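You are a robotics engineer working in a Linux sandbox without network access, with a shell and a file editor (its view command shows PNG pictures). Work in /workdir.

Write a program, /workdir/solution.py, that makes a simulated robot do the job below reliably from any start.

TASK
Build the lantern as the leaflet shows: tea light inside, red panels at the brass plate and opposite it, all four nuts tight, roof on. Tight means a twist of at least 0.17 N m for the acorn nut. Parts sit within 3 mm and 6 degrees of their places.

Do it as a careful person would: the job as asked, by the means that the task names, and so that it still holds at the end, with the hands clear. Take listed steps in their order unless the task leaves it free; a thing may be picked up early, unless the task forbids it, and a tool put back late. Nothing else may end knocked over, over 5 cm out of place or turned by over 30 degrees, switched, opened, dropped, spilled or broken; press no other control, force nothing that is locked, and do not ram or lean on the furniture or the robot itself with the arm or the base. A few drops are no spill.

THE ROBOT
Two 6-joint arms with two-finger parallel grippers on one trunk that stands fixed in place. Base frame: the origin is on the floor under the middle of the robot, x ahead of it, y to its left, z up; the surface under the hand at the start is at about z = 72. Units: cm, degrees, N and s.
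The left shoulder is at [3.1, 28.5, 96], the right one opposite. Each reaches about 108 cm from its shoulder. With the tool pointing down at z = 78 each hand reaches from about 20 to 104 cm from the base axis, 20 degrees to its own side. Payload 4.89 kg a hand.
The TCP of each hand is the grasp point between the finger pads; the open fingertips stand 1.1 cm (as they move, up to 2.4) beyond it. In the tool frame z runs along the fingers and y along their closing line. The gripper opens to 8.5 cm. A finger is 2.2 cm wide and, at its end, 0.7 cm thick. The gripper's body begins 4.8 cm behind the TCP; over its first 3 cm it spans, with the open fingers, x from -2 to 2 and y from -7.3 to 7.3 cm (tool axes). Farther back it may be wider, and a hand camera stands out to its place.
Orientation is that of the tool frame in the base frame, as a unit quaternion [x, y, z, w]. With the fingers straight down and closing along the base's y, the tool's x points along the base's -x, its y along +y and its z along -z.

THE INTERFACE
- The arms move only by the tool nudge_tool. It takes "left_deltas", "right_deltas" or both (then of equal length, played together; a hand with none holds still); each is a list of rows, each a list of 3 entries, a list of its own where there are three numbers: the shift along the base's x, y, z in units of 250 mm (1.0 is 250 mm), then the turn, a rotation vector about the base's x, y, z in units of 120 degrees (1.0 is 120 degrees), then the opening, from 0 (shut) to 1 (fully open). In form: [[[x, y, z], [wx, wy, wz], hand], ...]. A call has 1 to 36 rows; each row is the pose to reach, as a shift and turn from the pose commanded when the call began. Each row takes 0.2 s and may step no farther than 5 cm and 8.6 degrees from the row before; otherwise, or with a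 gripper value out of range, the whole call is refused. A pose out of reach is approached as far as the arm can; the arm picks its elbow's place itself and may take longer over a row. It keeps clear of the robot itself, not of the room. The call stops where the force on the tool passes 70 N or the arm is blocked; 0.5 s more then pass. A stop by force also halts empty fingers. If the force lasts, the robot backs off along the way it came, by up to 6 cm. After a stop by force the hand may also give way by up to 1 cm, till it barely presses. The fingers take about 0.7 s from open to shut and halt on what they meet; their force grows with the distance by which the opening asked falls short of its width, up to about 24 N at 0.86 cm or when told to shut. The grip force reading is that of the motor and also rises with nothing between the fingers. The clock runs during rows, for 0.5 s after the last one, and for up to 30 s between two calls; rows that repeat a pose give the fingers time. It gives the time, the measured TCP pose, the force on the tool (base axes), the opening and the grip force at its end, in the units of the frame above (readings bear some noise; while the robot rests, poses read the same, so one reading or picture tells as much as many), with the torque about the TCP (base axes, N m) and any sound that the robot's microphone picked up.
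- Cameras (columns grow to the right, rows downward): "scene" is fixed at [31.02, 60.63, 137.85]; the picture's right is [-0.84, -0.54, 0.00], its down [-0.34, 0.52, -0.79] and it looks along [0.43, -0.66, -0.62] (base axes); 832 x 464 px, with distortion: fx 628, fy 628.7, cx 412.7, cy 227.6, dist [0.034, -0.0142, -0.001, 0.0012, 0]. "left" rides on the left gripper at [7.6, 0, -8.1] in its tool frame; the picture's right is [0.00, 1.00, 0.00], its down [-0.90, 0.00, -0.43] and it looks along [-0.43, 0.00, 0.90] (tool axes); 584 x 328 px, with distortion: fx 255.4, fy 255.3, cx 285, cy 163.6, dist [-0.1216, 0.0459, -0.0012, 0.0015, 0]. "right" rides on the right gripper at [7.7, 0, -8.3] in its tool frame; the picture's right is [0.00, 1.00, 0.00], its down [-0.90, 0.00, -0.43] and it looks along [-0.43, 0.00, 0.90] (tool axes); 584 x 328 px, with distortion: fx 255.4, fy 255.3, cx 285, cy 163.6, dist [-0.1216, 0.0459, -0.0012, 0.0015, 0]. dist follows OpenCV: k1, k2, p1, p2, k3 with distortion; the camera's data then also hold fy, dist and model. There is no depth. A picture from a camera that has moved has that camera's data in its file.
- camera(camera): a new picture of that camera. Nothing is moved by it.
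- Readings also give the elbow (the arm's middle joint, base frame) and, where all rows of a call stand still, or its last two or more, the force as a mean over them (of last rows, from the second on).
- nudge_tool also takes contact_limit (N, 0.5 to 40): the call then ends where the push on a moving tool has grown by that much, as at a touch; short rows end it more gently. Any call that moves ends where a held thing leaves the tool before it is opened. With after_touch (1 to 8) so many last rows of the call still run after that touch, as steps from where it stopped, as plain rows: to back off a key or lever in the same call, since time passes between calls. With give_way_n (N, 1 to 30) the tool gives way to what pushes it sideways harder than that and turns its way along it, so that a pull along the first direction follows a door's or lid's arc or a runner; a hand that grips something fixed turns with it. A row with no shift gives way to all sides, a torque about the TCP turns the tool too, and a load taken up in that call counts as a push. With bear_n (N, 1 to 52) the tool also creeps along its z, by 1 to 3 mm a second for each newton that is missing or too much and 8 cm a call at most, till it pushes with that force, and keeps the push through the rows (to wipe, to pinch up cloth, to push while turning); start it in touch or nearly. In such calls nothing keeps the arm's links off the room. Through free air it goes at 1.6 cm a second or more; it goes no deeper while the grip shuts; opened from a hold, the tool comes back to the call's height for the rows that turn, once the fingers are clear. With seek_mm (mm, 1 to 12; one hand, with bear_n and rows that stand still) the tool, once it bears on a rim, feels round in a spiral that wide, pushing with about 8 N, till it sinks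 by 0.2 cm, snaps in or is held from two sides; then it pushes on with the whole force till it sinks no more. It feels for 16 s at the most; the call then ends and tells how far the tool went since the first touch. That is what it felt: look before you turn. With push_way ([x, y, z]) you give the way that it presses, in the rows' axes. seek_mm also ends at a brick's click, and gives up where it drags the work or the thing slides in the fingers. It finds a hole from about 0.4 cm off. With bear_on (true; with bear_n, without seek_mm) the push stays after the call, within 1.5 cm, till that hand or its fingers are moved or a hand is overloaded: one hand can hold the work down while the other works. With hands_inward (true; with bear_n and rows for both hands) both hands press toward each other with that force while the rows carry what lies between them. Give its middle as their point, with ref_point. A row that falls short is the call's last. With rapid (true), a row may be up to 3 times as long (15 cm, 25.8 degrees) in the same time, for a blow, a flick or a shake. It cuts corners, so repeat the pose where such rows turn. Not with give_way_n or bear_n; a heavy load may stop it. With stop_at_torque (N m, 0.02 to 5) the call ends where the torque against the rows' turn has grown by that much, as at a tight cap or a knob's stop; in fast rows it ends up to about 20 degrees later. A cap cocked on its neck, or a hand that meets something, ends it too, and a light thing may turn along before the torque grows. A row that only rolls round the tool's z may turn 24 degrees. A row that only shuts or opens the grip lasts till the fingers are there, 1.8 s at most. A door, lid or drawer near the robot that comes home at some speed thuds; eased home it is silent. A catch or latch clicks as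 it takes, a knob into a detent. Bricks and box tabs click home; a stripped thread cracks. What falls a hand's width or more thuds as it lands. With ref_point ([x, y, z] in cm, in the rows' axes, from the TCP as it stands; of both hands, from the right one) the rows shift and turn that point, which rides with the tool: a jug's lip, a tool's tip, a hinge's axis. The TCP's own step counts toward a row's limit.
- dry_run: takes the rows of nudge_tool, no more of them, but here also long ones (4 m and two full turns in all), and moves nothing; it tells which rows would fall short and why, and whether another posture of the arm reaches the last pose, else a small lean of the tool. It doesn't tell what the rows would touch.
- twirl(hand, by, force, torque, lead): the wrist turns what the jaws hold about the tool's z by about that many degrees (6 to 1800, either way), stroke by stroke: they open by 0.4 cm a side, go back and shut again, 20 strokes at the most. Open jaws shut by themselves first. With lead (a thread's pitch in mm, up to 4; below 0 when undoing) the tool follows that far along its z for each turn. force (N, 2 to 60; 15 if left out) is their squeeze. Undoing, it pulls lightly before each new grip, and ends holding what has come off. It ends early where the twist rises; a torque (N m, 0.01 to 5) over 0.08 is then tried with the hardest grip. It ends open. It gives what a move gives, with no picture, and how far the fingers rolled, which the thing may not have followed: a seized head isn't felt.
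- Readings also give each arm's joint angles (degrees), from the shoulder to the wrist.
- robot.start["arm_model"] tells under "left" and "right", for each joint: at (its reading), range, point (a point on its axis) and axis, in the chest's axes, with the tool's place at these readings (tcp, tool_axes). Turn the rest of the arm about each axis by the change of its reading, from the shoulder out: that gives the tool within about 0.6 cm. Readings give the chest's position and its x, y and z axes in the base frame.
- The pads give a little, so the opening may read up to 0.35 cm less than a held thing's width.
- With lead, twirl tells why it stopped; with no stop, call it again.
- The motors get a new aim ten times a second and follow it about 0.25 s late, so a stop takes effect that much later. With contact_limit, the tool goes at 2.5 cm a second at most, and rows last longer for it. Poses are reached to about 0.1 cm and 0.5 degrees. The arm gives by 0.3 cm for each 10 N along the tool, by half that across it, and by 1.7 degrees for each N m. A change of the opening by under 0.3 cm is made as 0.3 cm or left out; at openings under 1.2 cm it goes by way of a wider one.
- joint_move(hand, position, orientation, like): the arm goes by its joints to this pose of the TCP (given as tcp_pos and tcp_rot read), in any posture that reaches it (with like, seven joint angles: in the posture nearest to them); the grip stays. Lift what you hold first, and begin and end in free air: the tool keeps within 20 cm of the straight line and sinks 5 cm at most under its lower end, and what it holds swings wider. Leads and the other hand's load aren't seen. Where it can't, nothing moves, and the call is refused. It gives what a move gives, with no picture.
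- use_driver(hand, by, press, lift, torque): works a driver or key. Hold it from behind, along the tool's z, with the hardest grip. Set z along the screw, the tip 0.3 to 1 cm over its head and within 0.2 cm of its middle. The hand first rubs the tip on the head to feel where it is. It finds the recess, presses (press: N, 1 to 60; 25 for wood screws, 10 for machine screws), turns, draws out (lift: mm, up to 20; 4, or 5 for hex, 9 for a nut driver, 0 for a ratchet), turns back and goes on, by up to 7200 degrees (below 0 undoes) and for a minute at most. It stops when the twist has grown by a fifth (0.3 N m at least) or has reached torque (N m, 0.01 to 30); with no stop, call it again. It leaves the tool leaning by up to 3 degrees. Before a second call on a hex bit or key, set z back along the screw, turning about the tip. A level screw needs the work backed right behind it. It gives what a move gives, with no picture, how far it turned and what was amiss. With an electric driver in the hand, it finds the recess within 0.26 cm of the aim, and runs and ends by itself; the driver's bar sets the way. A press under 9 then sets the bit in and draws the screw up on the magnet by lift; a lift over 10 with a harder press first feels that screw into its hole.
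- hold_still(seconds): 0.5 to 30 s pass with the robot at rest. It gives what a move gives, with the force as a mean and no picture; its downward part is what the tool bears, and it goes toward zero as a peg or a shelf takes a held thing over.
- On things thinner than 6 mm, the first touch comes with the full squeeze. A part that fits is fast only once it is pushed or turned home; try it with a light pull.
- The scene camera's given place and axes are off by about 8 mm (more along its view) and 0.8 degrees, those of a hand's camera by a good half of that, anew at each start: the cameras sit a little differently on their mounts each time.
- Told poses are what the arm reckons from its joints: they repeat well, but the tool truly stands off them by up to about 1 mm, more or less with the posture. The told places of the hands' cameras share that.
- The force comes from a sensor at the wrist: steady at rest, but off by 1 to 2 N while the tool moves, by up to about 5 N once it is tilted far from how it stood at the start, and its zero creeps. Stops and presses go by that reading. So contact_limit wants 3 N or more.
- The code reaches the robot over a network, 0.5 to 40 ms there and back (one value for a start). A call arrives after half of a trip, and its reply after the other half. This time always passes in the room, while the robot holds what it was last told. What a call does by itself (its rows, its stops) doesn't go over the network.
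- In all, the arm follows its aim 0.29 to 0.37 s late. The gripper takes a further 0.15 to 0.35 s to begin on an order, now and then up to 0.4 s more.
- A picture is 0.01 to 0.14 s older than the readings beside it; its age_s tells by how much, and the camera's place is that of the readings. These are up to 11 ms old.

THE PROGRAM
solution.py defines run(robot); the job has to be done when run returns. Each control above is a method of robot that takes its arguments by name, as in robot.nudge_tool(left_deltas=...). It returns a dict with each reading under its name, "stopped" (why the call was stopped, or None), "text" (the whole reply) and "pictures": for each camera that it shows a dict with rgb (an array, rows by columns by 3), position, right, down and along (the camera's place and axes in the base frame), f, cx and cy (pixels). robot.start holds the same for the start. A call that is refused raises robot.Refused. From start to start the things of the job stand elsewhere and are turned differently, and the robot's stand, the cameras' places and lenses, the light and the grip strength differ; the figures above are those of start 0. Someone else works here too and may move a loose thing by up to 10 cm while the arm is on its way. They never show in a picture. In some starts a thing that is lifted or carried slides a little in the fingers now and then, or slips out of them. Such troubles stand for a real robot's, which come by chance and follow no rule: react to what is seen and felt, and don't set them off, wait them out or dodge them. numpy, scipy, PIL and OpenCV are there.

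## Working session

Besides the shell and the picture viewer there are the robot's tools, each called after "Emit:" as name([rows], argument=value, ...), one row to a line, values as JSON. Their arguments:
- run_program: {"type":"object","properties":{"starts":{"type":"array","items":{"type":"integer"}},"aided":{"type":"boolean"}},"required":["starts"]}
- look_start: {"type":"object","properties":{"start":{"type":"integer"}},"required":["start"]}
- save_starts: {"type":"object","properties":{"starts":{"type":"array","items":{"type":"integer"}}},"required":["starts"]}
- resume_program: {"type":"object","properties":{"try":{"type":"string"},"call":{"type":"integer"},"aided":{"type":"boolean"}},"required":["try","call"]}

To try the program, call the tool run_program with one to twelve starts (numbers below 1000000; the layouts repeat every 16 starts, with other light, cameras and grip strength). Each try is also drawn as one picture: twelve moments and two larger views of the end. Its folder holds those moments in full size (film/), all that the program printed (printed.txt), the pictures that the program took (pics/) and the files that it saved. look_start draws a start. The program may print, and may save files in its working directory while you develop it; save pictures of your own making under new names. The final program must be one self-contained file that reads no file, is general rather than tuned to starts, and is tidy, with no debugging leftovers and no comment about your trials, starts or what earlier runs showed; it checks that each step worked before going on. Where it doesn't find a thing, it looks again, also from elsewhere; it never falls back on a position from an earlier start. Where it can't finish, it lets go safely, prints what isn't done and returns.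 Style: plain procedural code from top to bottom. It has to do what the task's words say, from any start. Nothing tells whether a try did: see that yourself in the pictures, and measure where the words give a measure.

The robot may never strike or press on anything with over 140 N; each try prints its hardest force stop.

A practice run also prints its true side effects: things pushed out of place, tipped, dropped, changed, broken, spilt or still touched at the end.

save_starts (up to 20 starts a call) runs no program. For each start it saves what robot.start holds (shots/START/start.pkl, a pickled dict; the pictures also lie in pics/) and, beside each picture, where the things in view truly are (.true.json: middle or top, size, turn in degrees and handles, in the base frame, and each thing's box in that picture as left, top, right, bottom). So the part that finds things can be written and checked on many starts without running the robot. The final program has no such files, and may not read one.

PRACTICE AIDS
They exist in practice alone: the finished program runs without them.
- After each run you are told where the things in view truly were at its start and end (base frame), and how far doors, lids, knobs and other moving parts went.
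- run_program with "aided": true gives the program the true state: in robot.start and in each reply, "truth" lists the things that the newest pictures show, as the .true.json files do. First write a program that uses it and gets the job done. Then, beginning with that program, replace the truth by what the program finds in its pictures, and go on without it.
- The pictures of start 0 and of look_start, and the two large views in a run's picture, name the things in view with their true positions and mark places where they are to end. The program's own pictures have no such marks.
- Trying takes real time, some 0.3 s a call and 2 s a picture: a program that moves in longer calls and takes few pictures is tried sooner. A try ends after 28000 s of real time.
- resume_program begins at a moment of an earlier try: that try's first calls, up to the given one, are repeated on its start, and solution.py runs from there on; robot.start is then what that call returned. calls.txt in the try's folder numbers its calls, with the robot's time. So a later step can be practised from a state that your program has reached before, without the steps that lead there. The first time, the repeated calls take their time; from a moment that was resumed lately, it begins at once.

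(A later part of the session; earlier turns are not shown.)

```bash
cd /workdir && cat src/d_camera.py src/e_fit.py src/f_search.py
```

```text
# ---------------------------------------------------------------------------------------------- pictures

def take_view(hand):
    """A picture of a hand's camera, with all that is needed to use it later."""
    picture = STATE["robot"].camera(camera=hand)["pictures"][hand]
    told = pose(picture["position"])
    told[:3, :3] = Rotation.from_matrix(np.array([picture[k] for k in ("right", "down", "along")]).T).as_matrix()
    return {"hand": hand, "told": told, "tool": tool_of(hand), "opening": float(reading(hand, "opening")),
            "rgb": cv2.GaussianBlur(np.asarray(picture["rgb"], np.float32), (0, 0), 0.7),
            "focal": np.array([picture["f"], picture.get("fy", picture["f"])]),
            "middle": np.array([picture["cx"], picture["cy"]]),
            "dist": np.array(picture.get("dist", np.zeros(5)), float), "maps": {}}


def camera_of(view):
    return view["told"] @ STATE["mount_error"][view["hand"]]


def project(view, points):
    local = apply(inv(camera_of(view)), points)
    x, y = np.clip(local[:, :2] / np.maximum(local[:, 2:], 1e-3), -2, 2).T
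    k1, k2, p1, p2, k3 = view["dist"]
    r2 = x * x + y * y
    gain = 1 + r2 * (k1 + r2 * (k2 + r2 * k3))
    return np.stack([x * gain + 2 * p1 * x * y + p2 * (r2 + 2 * x * x),
                     y * gain + p1 * (r2 + 2 * y * y) + 2 * p2 * x * y], axis=1) * view["focal"] + view["middle"]


def sample(image, pixels):
    """The image's values at an array of pixels (rows by columns by 2)."""
    return cv2.remap(image, pixels.astype(np.float32), None, cv2.INTER_LINEAR, borderMode=cv2.BORDER_REPLICATE)


def in_sight(view, points, blockers):
    pixels = project(view, points)
    inside = ((pixels > 3) & (pixels < np.array(view["rgb"].shape[1::-1]) - 4)).all(axis=1)
    fingers = moved(view["tool"], hand_boxes(view["opening"])[5:]) + 0.06 * (np.arange(15) >= 12)
    return inside & ~hidden(camera_of(view)[:3, 3], points, np.vstack([blockers, fingers]))


def ramp(values, zero, one):
    return np.clip((values - zero) / (one - zero), 0, 1)


def colour_map(view, colour):
    """How much each pixel looks like a colour, judged against the pine board in the same camera."""
    if colour not in view["maps"]:
        red, green, blue = np.log((view["rgb"] + 6) / (STATE["pine"][view["hand"]] + 6)).transpose(2, 0, 1)
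        warm, yellow = red - green, green - blue
        rules = {
            "walnut": [(green, -0.15, -0.45), (warm - 0.6 * yellow, 0.0, 0.1), (yellow, 0.35, 0.2), (warm, 0.55, 0.4)],
            "wood": [(warm + yellow, 0.1, 0.4), (yellow, 0.05, 0.25), (yellow - 2 * warm, 0.4, 0.15)],
            "brass": [(yellow - 1.6 * warm, 0.1, 0.35), (yellow, 0.05, 0.3), (warm, -0.25, -0.12)],
            "amber": [(yellow, 0.1, 0.45), (warm, -0.2, -0.05)],
            "white": [(yellow, -0.02, -0.1), (warm, -0.25, -0.15), (warm, 0.03, -0.03), (green, -0.75, -0.45)],
            "red": [(warm - yellow, 0.3, 0.65)],
            "green": [(yellow - warm, 0.35, 0.65), (warm, -0.15, -0.35), (yellow, -0.05, 0.1)],
            "steel": [(warm + yellow, -0.08, -0.22), (warm, -0.3, -0.22)],
            "dark": [(green, -0.8, -1.6)],
        }
        view["maps"][colour] = np.prod([ramp(*rule) for rule in rules[colour]], axis=0).astype(np.float32)
    return view["maps"][colour]


# ------------------------------------------------------------------------------- fitting parts to pictures

def edge_points(view, kind, at, blockers):
    """Points on a part's visible edges: for each colour their places on the part and their ways outward."""
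    part, eye = PARTS[kind], apply(inv(at), camera_of(view)[:3, 3])
    lines = []
    for corners, colour in part["hulls"]:
        order = cv2.convexHull(project(view, apply(at, corners)).astype(np.float32), returnPoints=False)
        lines.append((corners[order[:, 0]], colour, 1))
    for corners, facing, colour, side in part["loops"]:
        if angle(facing, eye - corners.mean(axis=0)) < 72:
            lines.append((corners, colour, side))
    found = []
    for corners, colour, side in lines:
        corners = np.vstack([corners, corners[:1]])
        pixels = project(view, apply(at, corners))
        lengths = np.concatenate([[0], np.cumsum(norm(np.diff(pixels, axis=0), axis=1))])
        count = int(np.clip(lengths[-1] / 3, 8, 140))
        marks = (np.arange(count) + 0.5) * lengths[-1] / count
        points, ahead = (np.column_stack([np.interp(m, lengths, c) for c in corners.T]) for m in (marks, marks + 0.3))
        way = project(view, apply(at, ahead)) - project(view, apply(at, points))
        side = side * np.sign(cv2.contourArea(pixels.astype(np.float32), oriented=True))
        outward = side * way[:, ::-1] * (1, -1) / (norm(way, axis=1, keepdims=True) + 1e-9)
        found.append((points, outward, np.full(count, colour)))
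    points, outward, colours = (np.concatenate(column) for column in zip(*found))
    seen = in_sight(view, apply(at, points), np.vstack([blockers, moved(at, part["shades"])]))
    return points[seen], outward[seen], colours[seen]


def find_edges(view, pixels, outward, colours, reach):
    """How far outward from each pixel its colour ends, and how clearly."""
    steps = np.arange(-reach - 3, reach + 4)
    grid = pixels[:, None] + steps[:, None] * outward[:, None]
    rgb, share = sample(view["rgb"], grid), np.zeros(grid.shape[:2])
    for colour in set(colours):
        share[colours == colour] = sample(colour_map(view, colour), grid[colours == colour])
    slope = norm(rgb[:, 2:] - rgb[:, :-2], axis=2)[:, 1:-1]
    clear = np.clip(share[:, :-4] - share[:, 4:], 0, 1) * np.minimum(slope / 12, 1)
    best = 1 + (slope ** 0.5 * clear / (1 + (steps[2:-2] / reach) ** 2))[:, 1:-1].argmax(axis=1)
    before, peak, after = (slope[np.arange(len(best)), best + k] for k in (-1, 0, 1))
    between_steps = np.clip((after - before) / np.maximum(2 * (2 * peak - before - after), 1e-3), -1, 1)
    return steps[2:-2][best] + between_steps, clear[np.arange(len(best)), best]


def fit(kind, guess, views, blockers=NO_BOXES, play=(2, 2, 2, 30, 30, 30), reaches=(8, 6, 4, 3, 2, 2), pivot=None,
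        mount=False):
    """Fits a part's edges to pictures. It may shift and turn by about its play, along and round the robot's axes.

    With mount, the camera's place on the hand is fitted too. Returns the pose and the share of the edges seen.
    """
    pivot = pose(middle_of(kind, guess) if pivot is None else pivot)
    spread = np.maximum([*play, 0.4] + [1, 1, 1, 1.5, 1.5, 1.5] * mount, 1e-3)
    values, share = np.zeros(len(spread)), 0.0

    def settle(values):
        if mount:
            STATE["mount_error"][views[0]["hand"]] = pose(values[7:10], values[10:])
        return pivot @ pose(values[:3], values[3:6]) @ inv(pivot) @ guess

    def misses(values):
        at = settle(values)
        return np.concatenate([((project(view, apply(at, points)) - edges) * outward).sum(axis=1) + values[6]
                               for view, points, outward, edges, _ in matches])

    for reach in reaches:
        at, matches = settle(values), []
        for view in views:
            points, outward, colours = edge_points(view, kind, at, blockers)
            if len(points):
                pixels = project(view, apply(at, points))
                offsets, clear = find_edges(view, pixels, outward, colours, reach)
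                matches.append((view, points, outward, pixels + offsets[:, None] * outward, clear))
        if not matches:
            return guess, 0.0
        clear, miss = np.concatenate([match[4] for match in matches]), misses(values)
        slopes = np.column_stack([(misses(values + step) - miss) / 1e-3 for step in 1e-3 * np.eye(len(values))])
        for scale in reach * np.array([0.7, 0.4, 0.25]):
            weights = 0.5 * clear / (1 + (miss / scale) ** 2) ** 2
            step = -np.linalg.solve(slopes.T * weights @ slopes + np.diag(spread ** -2.0),
                                    slopes.T @ (weights * miss) + values / spread ** 2)
            values, miss = values + step, miss + slopes @ step
        share = np.sum(np.minimum(2 * clear, 1) / (1 + (miss / 1.2) ** 4)) / (len(miss) + 8)
    return settle(values), share


# ------------------------------------------------------------------------------------- searching for parts

CELL, MARGIN = 0.5, 18
REGION = ((-47, 31), (-55, 49), (-3, 17))
FLOORS = np.array([-0.9, 0, 1.2, 1.8, 11.6, 10.8])


def colour_volume(views, colour, known):
    """For each cell of the space over the bench, how well the pictures agree that it has a colour.

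    The fingers and the known boxes are left out of the pictures.
    """
    cells = np.stack(np.meshgrid(*(np.arange(*span, CELL) for span in REGION), indexing="ij"), axis=-1)
    sums = 0
    for view in views:
        clear = np.pad(np.ones(np.array(view["rgb"].shape[:2]) - 2, np.float32), 1)
        for row in np.vstack([known, moved(view["tool"], hand_boxes(view["opening"])[5:])]):
            corners = row[:3] + prism(CORNERS, -1, 1) * (row[12:] + 0.15) @ row[3:12].reshape(3, 3)
            cv2.fillConvexPoly(clear, cv2.convexHull(project(view, corners).astype(np.int32)), 0)
        if "cells" not in view:
            view["cells"] = project(view, apply(STATE["bench"], cells.reshape(-1, 3))).astype(np.float32)
        image = np.dstack([clear * colour_map(view, colour), clear])
        sums = sums + sample(image, view["cells"].reshape(len(cells), -1, 2))
    return (sums[..., 0] / np.maximum(sums[..., 1], 1.6)).reshape(cells.shape[:3]) ** 2


def attitudes(kind, upright):
    """The ways a part may be turned, as closely spaced as its size and shape call for."""
    period, length = PARTS[kind]["period"], np.ptp(PARTS[kind]["hulls"][0][0], axis=0).max()
    step = 90 / round(length / 1.6)
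    turns = [spin(turn) for turn in np.arange(0, period or 1, step * 0.7)]
    if upright or kind == "nut":
        return turns
    ways = [spin(heading) @ pose(turn=tilt * X) for tilt in np.arange(0, 181 if kind == "roof" else 91, step)
            for heading in np.linspace(0, 360, 1 + int(360 / step * np.sin(np.radians(tilt))), endpoint=False)]
    if "panel" in kind:
        return [way @ turn @ pose(turn=90 * X) for way in ways for turn in turns[:len(turns) // 2:2]]
    return [way @ turn for way in ways for turn in (turns[:1] if kind == "post" else turns[::2])]


def likely_poses(kind, views, upright, count):
    """Poses at which a part would rest, be filled with its colour and have none of it round it."""
    corners, colour = PARTS[kind]["hulls"][0]
    known = NO_BOXES if kind == "base" else np.vstack([moved(STATE["bench"], HOLDERS), *map(boxes_of, STATE["things"])])
    volume, half = colour_volume(views, colour, known), np.ptp(corners, axis=0) / 2
    volume = np.ascontiguousarray(volume.transpose(2, 0, 1))
    grid = np.array(list(itertools.product((-1, -0.4, 0.4, 1), (-1, -0.4, 0.4, 1), (-1, 0, 1))))
    inner, outer = grid * half * 0.7, grid[np.abs(grid).max(axis=1) == 1] * (half + 0.9)
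    if kind == "frame":
        window = np.abs(inner).max(axis=1) < 3
        inner, outer = inner[~window], np.vstack([outer, inner[window]])
    lifts = [pose((floor - apply(turn, corners)[:, 2].min()) * Z) @ turn
             for turn in attitudes(kind, upright) for floor in FLOORS[:5 if kind in ("nut", "roof") else 3]]
    rows, columns = np.array(volume.shape[1:]) - 2 * MARGIN
    best, which = np.zeros((rows, columns), np.float32), np.zeros((rows, columns), int)
    for index, lift in enumerate(lifts):
        score = 0
        for points, weight in ((inner, 1.0), (outer, -0.8)):
            cells = apply(placed(lift, middle_of(kind, lift)[2] * Z), points) - REGION[2][0] * Z
            cells = np.clip(np.round(cells / CELL) + (MARGIN, MARGIN, 0), 0, (2 * MARGIN, 2 * MARGIN, len(volume) - 1))
            score += weight / len(points) * sum(volume[k, i:i + rows, j:j + columns] for i, j, k in cells.astype(int))
        which[score > best], best = index, np.maximum(score, best)
    peaks = np.argwhere((best == maximum_filter(best, 5)) & (best > 0.08))
    poses = []
    for cell in sorted(map(tuple, peaks), key=lambda cell: -best[cell]):
        lift, place = lifts[which[cell]], np.array(REGION)[:2, 0] + np.add(cell, MARGIN) * CELL
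        at = STATE["bench"] @ shifted(lift, [*(place - middle_of(kind, lift)[:2]), 0])
        if len(poses) < count and (kind == "base" or fits_in(kind, at, 1.3)):
            poses.append(at)
    return poses


def fits_in(kind, at, slack, thing=None):
    """Whether a part could rest there: it is next to something, and not inside it."""
    return -slack < gap(moved(at, PARTS[kind]["boxes"]), obstacles(thing, pins=False)) < 1.5


def look_alikes(kind, at):
    """Poses that a part's rough shape doesn't tell from this one."""
    middle = pose(PARTS[kind]["middle"] * Z)
    if kind == "nut":
        return [pose(middle_of(kind, at), heading * Z) @ pose(turn=tilt * X) @ inv(middle)
                for tilt, count in ((0, 1), (45, 6), (90, 10), (125, 8), (180, 1))
                for heading in np.arange(count) * 360 / count]
    turns = {"tea light": [0 * X, 180 * X], "post": [0 * Z, 30 * Z, 60 * Z], "roof": [0 * Z, 30 * Z, 60 * Z]}
    return [at @ middle @ pose(turn=turn) @ inv(middle)
            for turn in turns.get(kind, [k * 90 * Y for k in range(4 if "panel" in kind else 1)])]


def levelled(kind, at):
    """The pose with a face flat on a floor, if there is one near this pose."""
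    face = max(np.vstack([at[:3, :3].T, -at[:3, :3].T]) if PARTS[kind]["period"] else [at[:3, 2]], key=lambda a: a[2])
    axis, middle = np.cross(face, Z), middle_of(kind, at)
    level = pose(middle, axis / max(norm(axis), 1e-9) * angle(face, Z)) @ shifted(at, -middle)
    foot = min(apply(level, PARTS[kind]["hulls"][0][0])[:, 2].min(), middle[2] - level[2, 2] * PARTS[kind]["middle"])
    drops = FLOORS + STATE["bench"][2, 3] - foot
    drop = drops[np.abs(drops).argmin()]
    return shifted(level, drop * Z) if angle(face, Z) < 20 and abs(drop) < 0.8 else None


def best_fit(kind, guesses, views, thing=None):
    """The best pose that a part can take near any of the guesses; a level one is preferred."""
    blockers = obstacles(thing)[2:]
    results = sorted((fit(kind, at, views, blockers) for at in guesses), key=lambda result: -result[1])
    for level in [levelled(kind, at) for at, _ in results[:3]]:
        if level is not None:
            at, share = fit(kind, level, views, blockers, (2, 2, 0.05, 0, 0, 30), (5, 3, 2, 2))
            results.append((at, share + 0.03))
    possible = [result for result in results if fits_in(kind, result[0], 0.8, thing)]
    return max(possible, key=lambda result: result[1], default=(guesses[0], 0.0))


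def missing(kind):
    return len(SLOTS[kind]) - sum(thing["kind"] == kind for thing in STATE["things"])


def search(kind, views, upright):
    """Adds the parts of a kind that the pictures show to the known things, the clearest first."""
    while missing(kind):
        found = [best_fit(kind, [at] if kind == "nut" else look_alikes(kind, at), views)
                 for at in likely_poses(kind, views, upright, 4)]
        at, share = max(found, key=lambda result: result[1], default=(None, 0))
        if share < (0.5 if upright else 0.42):
            return
        STATE["things"].append({"kind": kind, "at": at, "slot": None})
```

```bash
cd /workdir && cat src/g_plan.py src/h_look.py
```

```text
# ------------------------------------------------------------------------------------- planning the moves

def grips_at(point, width, bites, closing=(0, 0, 0), pitches=range(-120, 121, 15), cost=0.0):
    """Ways to hold a part at a point: the fingertips reach a bite beyond it, and the tool may pitch about it."""
    return [{"pose": pose(point, closing) @ pose(turn=pitch * Y) @ DOWN @ pose((side, 0, bite - tip_depth(width))),
             "point": np.array(point, float), "width": width,
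             "cost": cost + abs(pitch) / 30 + 4 * (bites[0] - bite) + 2 * abs(side)}
            for pitch in pitches for bite in bites for side in ((0, -0.45, 0.45) if pitch and bite < 1 else (0,))]


ALL_ROUND = range(-180, 180, 15)
PANEL_GRIPS = (grips_at((0, 0, 7.6), 0.3, (1.2,))
               + [grip for x, z in ((-2.9, 7.6), (2.9, 7.6), (-2.9, 4.5), (2.9, 4.5), (-2.9, 1.4), (2.9, 1.4), (0, 1.4))
                  for grip in grips_at((x, 0, z), 0.3, (1.0,), pitches=ALL_ROUND, cost=5)]
               + grips_at((0, 0, 7.2), 8.3, (0.0, -0.4, -0.8), 90 * Z, cost=15))
GRIPS = {
    "tea light": grips_at((0, 0, 1.25), 3.7, (0.4, 0.1), pitches=ALL_ROUND),
    "post": grips_at((0, 0, 8.0), 2.0, (1.4, 0.6, 0.2)) + grips_at((0, 0, 4.8), 2.0, (0.6, 0.2), cost=4),
    "red panel": PANEL_GRIPS,
    "green panel": PANEL_GRIPS,
    "frame": [grip for y in (-4.75, 4.75) for grip in grips_at((0, y, 0.4), 3.5, (0.9, 0.5, 0.2), pitches=(0, -15, 15))],
    "nut": grips_at((0, 0, 0.95), 2.4, (0.55, 0.3), pitches=ALL_ROUND)
    + grips_at((0, 0, 1.2), 2.4, (0.6, 0.3), 90 * X, ALL_ROUND, 8)
    + grips_at((0, -0.07, 1.13), 2.6, (0.6, 0.3), 45 * X, ALL_ROUND, 10),
    "roof": grips_at((0, 0, 4.2), 1.75, (1.0, 0.6)) + grips_at((0, 0, 0.7), 7.0, (0.4,), pitches=ALL_ROUND, cost=10),
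}

# How far above its place a part first meets what guides it.
ENTRIES = {"tea light": 0.6, "post": 11.1, "red panel": 9.0, "green panel": 9.0, "frame": 1.5, "nut": 0.7, "roof": 0.55}


def equal_poses(kind, at, flips=False):
    """All poses that a part's symmetry doesn't tell from this one."""
    if not PARTS[kind]["period"]:
        at = at @ spin(np.degrees(np.arctan2(at[2, 1], at[2, 0])) if tilt_of(at) > 1 else -yaw_of(at))
    poses = [at @ spin(turn) for turn in range(0, 360, PARTS[kind]["period"] or 15)]
    if flips and kind in ("post", "frame"):
        poses += [at @ pose(2 * PARTS[kind]["middle"] * Z, 180 * Y) for at in poses]
    return poses


def effort(hand, tool):
    """How awkward a pose is for an arm; infinite if it is out of reach."""
    spare = spare_reach(hand, tool) if tool[2, 2] < -0.5 else -10
    if spare < 0:
        return np.inf
    lean, yaw = lean_and_yaw(tool)
    return norm(lean) / 30 + (yaw / 100) ** 2 + max(0, 3 - spare) / 2 + abs(tool[1, 3] - SHOULDERS[hand][1]) / 20


def finger_room(tool, width, others):
    """The opening with which the hand best comes to a grip and leaves it, and a cost for the tightness there."""
    best, shut = (None, np.inf), gap(moved(tool, hand_boxes(width)), others)
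    for spare, cost in ((2.4, 0), (1.2, 1.5)) if shut > 0.04 else ():
        opening = min(width + spare, FULL_OPENING)
        rooms = [gap(moved(tool @ pose(-back * Z), hand_boxes(opening)), others) - 0.1 * back for back in (0, 2, 5)]
        if min(rooms) > 0.04:
            best = min(best, (opening, cost + 15 * max(0, 0.35 - min(*rooms, shut))), key=lambda option: option[1])
    return best


def best_target(hand, kind, grip, targets, others):
    """Where a part that is held in this way is best set down."""
    options = []
    for target in targets:
        for at in equal_poses(kind, target["at"])[::1 if target["slot"] is not None or "panel" in kind else 2]:
            tool = at @ grip["pose"]
            cost = target["cost"] + effort(hand, tool)
            if cost < np.inf:
                options.append((cost + effort(hand, shifted(tool, (target["entry"] + 2.5) * Z)), at, target))
    best = {"cost": np.inf}
    for cost, at, target in sorted(options, key=lambda option: option[0])[:25]:
        if cost >= best["cost"]:
            break
        opening, tightness = finger_room(at @ grip["pose"], grip["width"], others)
        above = moved(shifted(at @ grip["pose"], (target["entry"] + 1) * Z), hand_boxes(grip["width"]))
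        if cost + tightness < best["cost"] and gap(above, others) > 0.1:
            best = {**target, "at": at, "opening": opening, "cost": cost + tightness}
    return best


def best_plan(thing, targets):
    """The best hand, grip and target for a thing, or None."""
    kind, others, ends = thing["kind"], obstacles(thing), {}
    grips = [grip for grip in GRIPS[kind]
             if gap(moved(grip["pose"], hand_boxes(min(grip["width"] + 1.2, FULL_OPENING))), PARTS[kind]["boxes"]) > 0]
    options = [(grip["cost"] + effort(hand, at @ grip["pose"]) + STATE["random"].uniform(0, STATE["setbacks"]), hand, at, i)
               for hand in HANDS for at in equal_poses(kind, thing["at"], True) for i, grip in enumerate(grips)]
    best = {"cost": np.inf}
    for cost, hand, at, i in sorted(options, key=lambda option: option[0]):
        if cost >= best["cost"]:
            break
        if (hand, i) not in ends:
            ends[hand, i] = best_target(hand, kind, grips[i], targets, others)
        cost, tool = cost + ends[hand, i]["cost"], at @ grips[i]["pose"]
        if cost < best["cost"] and min(spare_reach(hand, tool @ pose(-5 * Z)), spare_reach(hand, shifted(tool, 3 * Z))) > -0.5:
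            opening, tightness = finger_room(tool, grips[i]["width"], others)
            if cost + tightness < best["cost"]:
                best = {"cost": cost + tightness, "hand": hand, "at": at, "grip": grips[i], "opening": opening,
                        "target": ends[hand, i]}
    return best if best["cost"] < np.inf else None


def free_slots(kind):
    taken = [thing["slot"] for thing in STATE["things"] if thing["kind"] == kind]
    return [index for index in range(len(SLOTS[kind])) if index not in taken]


def resting_places(thing, turn):
    """Places to set a thing down for a new grip: free racks for panels, else the bare table before the board."""
    kind, bench = thing["kind"], STATE["bench"]
    others = np.vstack([boxes_of(other) for other in STATE["things"] if other is not thing] + [NO_BOXES])
    if "panel" in kind:
        places = [bench @ pose((x, 26.5, 0), 90 * Z) for x in ROWS]
        return [at for at in places if gap(moved(at, PARTS[kind]["boxes"]), others) > 1]
    foot = min(apply(turn, corners)[:, 2].min() for corners, _ in PARTS[kind]["hulls"] + [([0 * Z], None)])
    places = [bench @ pose((x, y, -0.9 - foot)) @ turn for x in (-21, -27) for y in (-12, 0, 12, -24, 24)]
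    return [at for at in places if gap(moved(at, column(5, -3, 5)), others) > 2][:3]


def plan_for(thing):
    """Plans to put a thing in its place, or failing that to set it down so that it can be gripped better."""
    kind, slot = thing["kind"], free_slots(thing["kind"])[0]
    plan = best_plan(thing, [{"at": STATE["base"] @ SLOTS[kind][slot], "slot": slot, "entry": ENTRIES[kind], "cost": 0}])
    tilts = {"nut": (0, 10, 90, 100, 120), "tea light": (0, 15, 90, 110), "roof": (0, 15, 30), "post": (0, 90)}
    for tilt in tilts.get(kind, (0,)):
        turns = [spin(heading) @ pose(turn=tilt * Y) for heading in ((0, 90, 180, 270) if tilt else (0,))]
        plan = plan or best_plan(thing, [{"at": at, "slot": None, "entry": 1.2, "cost": distance(at, thing["at"]) / 30}
                                         for turn in turns for at in resting_places(thing, turn)])
    if not plan:
        raise Trouble(f"there is no way to grip the {kind}")
    return plan


def within_reach(hand, tool):
    inward = (SHOULDERS[hand] - tool[:3, 3]) * (1, 1, 0)
    steps = (shifted(tool, step * inward / norm(inward)) for step in range(20))
    return next((at for at in steps if spare_reach(hand, at) > 0), tool)


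def travel(hand, goal, held=None):
    """Moves a hand to a pose by the lowest way that keeps it and what it holds clear of everything."""
    start, others = tool_of(hand), obstacles(held)
    shape = hand_boxes(STATE["opening"][hand] if held is None else held["grip"]["width"])
    if held is not None:
        shape = np.vstack([shape, moved(held["in_hand"], PARTS[held["kind"]]["boxes"])])
    top, best = max(start[2, 3], goal[2, 3]), (-np.inf, None)
    ends = [(at, gap(moved(at, shape), others)) for at in (start, goal)]
    routes = [[goal]] + [[*(within_reach(hand, shifted(at, (-back, 0, top + rise - at[2, 3]))) for at in (start, goal)), goal]
                         for back in (0, 8, 18) for rise in (0, 2, 4, 7, 11, 16)]
    for route in routes:
        path = [at for a, b in zip([start, *route], route) for at in between(a, b, 1.2)]
        margin = min(min(gap(moved(at, shape), others) + 0.1 - min(1.8, *(room + 0.25 * distance(at, end) for end, room in ends)),
                         spare_reach(hand, at) + 1) for at in path)
        best = max(best, (margin, route), key=lambda option: option[0])
        if margin >= 0:
            break
    if best[0] < -1.2:
        raise Trouble("the hand has no clear way")
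    legs = [between(a, b, 3.0) for a, b in zip([start, *best[1]], best[1]) if norm(a - b) > 1e-6]
    stopped = legs and follow(hand, [at for leg in legs for at in leg + leg[-1:]])
    if stopped or distance(tool_of(hand), goal) > 1:
        raise Trouble(stopped or "the hand did not get there")


# ------------------------------------------------------------------------------------------ looking round

MOUNT = pose((7.68, 0, -8.33), -25.45 * Y) @ spin(90)
PARKED = {"left": tool_pose((48, 45, 104)), "right": tool_pose((48, -45, 104))}


def free_the_bench_for(hand):
    other = HANDS[1 - HANDS.index(hand)]
    if distance(tool_of(other), PARKED[other]) > 2:
        travel(other, PARKED[other])


def look_from(hand, tool):
    free_the_bench_for(hand)
    if STATE["opening"][hand] < FULL_OPENING and gap(moved(tool_of(hand), hand_boxes(FULL_OPENING)), obstacles()) > 0.5:
        set_opening(hand, FULL_OPENING)
    travel(hand, tool)
    if STATE["opening"][hand] < FULL_OPENING:
        set_opening(hand, FULL_OPENING)
    return take_view(hand)


def aimed_at(point, away, yaw, lean):
    """The tool's pose that has a point in the clear part of the picture, so far away."""
    tool = tool_pose((0, 0, 0), yaw, lean)
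    return shifted(tool, point - apply(tool @ MOUNT, away * np.array([0, -0.17, 0.985])))


def vantages(hand, points, away, count, thing=None):
    """Reachable poses that show some points well and from as different sides as can be."""
    middle, others, options = points.mean(axis=0), obstacles(thing), []
    for yaw, sideways, forward in itertools.product((0, -45, 45, -90, 90), (0, -20, 20), (0, -18, -35, 18)):
        tool = aimed_at(middle, away, yaw, (sideways, forward, 0))
        cost, eye = effort(hand, tool), (tool @ MOUNT)[:3, 3]
        if cost < np.inf and gap(moved(tool, hand_boxes(FULL_OPENING)), obstacles()) > 2:
            cost += 12 * hidden(eye, points, others[2:], 0.6).mean() + STATE["random"].uniform(0, STATE["setbacks"] / 2)
            options.append((cost, tool, eye - middle))
    chosen = []

    def worth(option):
        apart = [angle(option[2], other[2]) + norm(turn_of(option[1] @ inv(other[1]))) / 4 for other in chosen]
        return min(apart + [60]) / 8 - option[0]

    while options and len(chosen) < count:
        chosen.append(options.pop(max(range(len(options)), key=lambda i: worth(options[i]))))
    return sorted((option[1] for option in chosen), key=lambda tool: lean_and_yaw(tool)[1])


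def overview(hand, stations):
    """Pictures of spots of the bench, given as x, y, the distance and the tool's yaw for the left hand."""
    side, views = 1 if hand == "left" else -1, []
    for x, y, away, yaw in stations:
        point = apply(STATE["bench"], (x, side * y, 0))
        tools = (aimed_at(point, away, side * yaw, forward * Y) for forward in (0, -10, -20, -30, -40))
        views += [look_from(hand, tool) for tool in itertools.islice((t for t in tools if spare_reach(hand, t) > 0), 1)]
    return views


def learn_pine(view):
    """Takes the colour of the pine board, the largest bright and warm thing in a picture, as the camera's measure."""
    pixels = view["rgb"].reshape(-1, 3) + 1
    warm, yellow = np.log(pixels[:, 0] / pixels[:, 1]), np.log(pixels[:, 1] / pixels[:, 2])
    pixels = pixels[(warm > 0) & (warm < 0.3) & (yellow > 0.12) & (yellow < 0.42) & (warm + yellow > 0.2)]
    STATE["pine"][view["hand"]] = np.median(pixels[pixels[:, 1] > 0.72 * np.percentile(pixels[:, 1], 90)], axis=0)


def find_base():
    views = []
    for stations in ([(-10, 8, 44, 0), (2, -8, 44, 0), (6, 12, 44, 0)], [(-20, 0, 48, 0), (10, -20, 46, 30), (10, 25, 46, -30)]):
        views += overview("right", stations)
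        learn_pine(views[0])
        found = [fit("base", at, views, play=(2, 2, 2, 0, 0, 10), reaches=(12, 8, 6, 4, 3, 3))
                 for at in likely_poses("base", views, True, 5)]
        solid = [(at, share) for at, share in found if share > 0.3 and colour_share(views, "walnut", apply(at, flat(circle(2), 1.8))) > 0.6]
        if solid:
            at = max(solid, key=lambda result: result[1])[0]
            STATE["bench"] = at @ spin(-90 * round(yaw_of(at) / 90))
            return views
    raise Trouble("the lantern's base is not to be seen")


def colour_share(views, colour, points):
    """How much of a colour the pictures show at some points."""
    return np.mean(np.concatenate([sample(colour_map(view, colour), project(view, points)[None])[0][in_sight(view, points, NO_BOXES)]
                                   for view in views] + [[0]]))


def calibrate(hand, views):
    """Finds how a camera truly sits on its hand, and where the base stands, from pictures of the base."""
    outline = apply(STATE["bench"], np.vstack([flat(6.6 * CORNERS, 1.9), flat(RODS, 12.4)]))
    for away in (27, 31):
        views = views + [look_from(hand, tool) for tool in vantages(hand, outline - 3 * Z, away, 7)]
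        STATE["mount_error"][hand] = np.eye(4)
        at, share = fit("base", STATE["bench"], views, play=(2, 2, 1, 0, 0, 5), reaches=(18, 14, 10, 7, 5, 3, 2, 2), mount=True)
        if share > 0.55:
            STATE["bench"] = at
            return views
    raise Trouble(f"the {hand} camera's pictures of the base don't agree")


def find_brass_plate(views):
    sides = [STATE["bench"] @ spin(turn) for turn in (0, 90, 180, 270)]
    plate = flat([(-5.95, y) for y in np.linspace(-1.5, 1.5, 7)], 1.8)
    shares = [colour_share(views, "brass", apply(at, plate)) for at in sides]
    if max(shares) < 0.25:
        raise Trouble("the brass plate is not to be seen")
    STATE["base"] = sides[np.argmax(shares)]


def survey(needed):
    """Finds all loose things anew. Where one of the needed kind is missing, it looks again from elsewhere."""
    rounds = ([(-22, 14, 36, 0), (-8, 30, 36, 0), (2, 22, 34, 70), (6, 16, 34, 0), (2, 12, 36, -60)],
              [(-28, 30, 30, 40), (-28, 4, 30, -40), (-6, 36, 28, -50), (10, 30, 28, 0), (14, 8, 28, -70), (0, 0, 30, 80)])
    views = []
    for stations in rounds:
        views += overview("left", stations) + overview("right", stations)
        STATE["things"] = [thing for thing in STATE["things"] if thing["slot"] is not None]
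        for upright in (True, False):
            for kind in ("frame", "roof", "red panel", "green panel", "post", "tea light", "nut"):
                search(kind, views, upright)
        if not missing(needed):
            return


def inspect(thing):
    """Fits a thing to close pictures, and returns these."""
    kind = thing["kind"]
    corners = PARTS[kind]["hulls"][0][0]
    points = apply(thing["at"], corners[corners[:, 2] > 0.3])
    points += middle_of(kind, thing["at"]) - points.mean(axis=0) if "panel" in kind or kind == "post" else 0
    hand, away = min(HANDS, key=lambda hand: norm(points[0] - SHOULDERS[hand]) - 8 * (hand == STATE["hand"])), 15 + 0.9 * np.ptp(corners, axis=0).max()
    for farther in (0, 4, 8):
        tools = vantages(hand, points, away + farther, 3 if kind == "nut" else 2, thing)
        if len(tools) > 1:
            views = [look_from(hand, tool) for tool in tools]
            at, share = best_fit(kind, look_alikes(kind, thing["at"]), views, thing)
            if share > 0.4:
                thing["at"], STATE["hand"] = at, hand
                return views
            break
    raise Trouble(f"the {kind} is not where it was")
```

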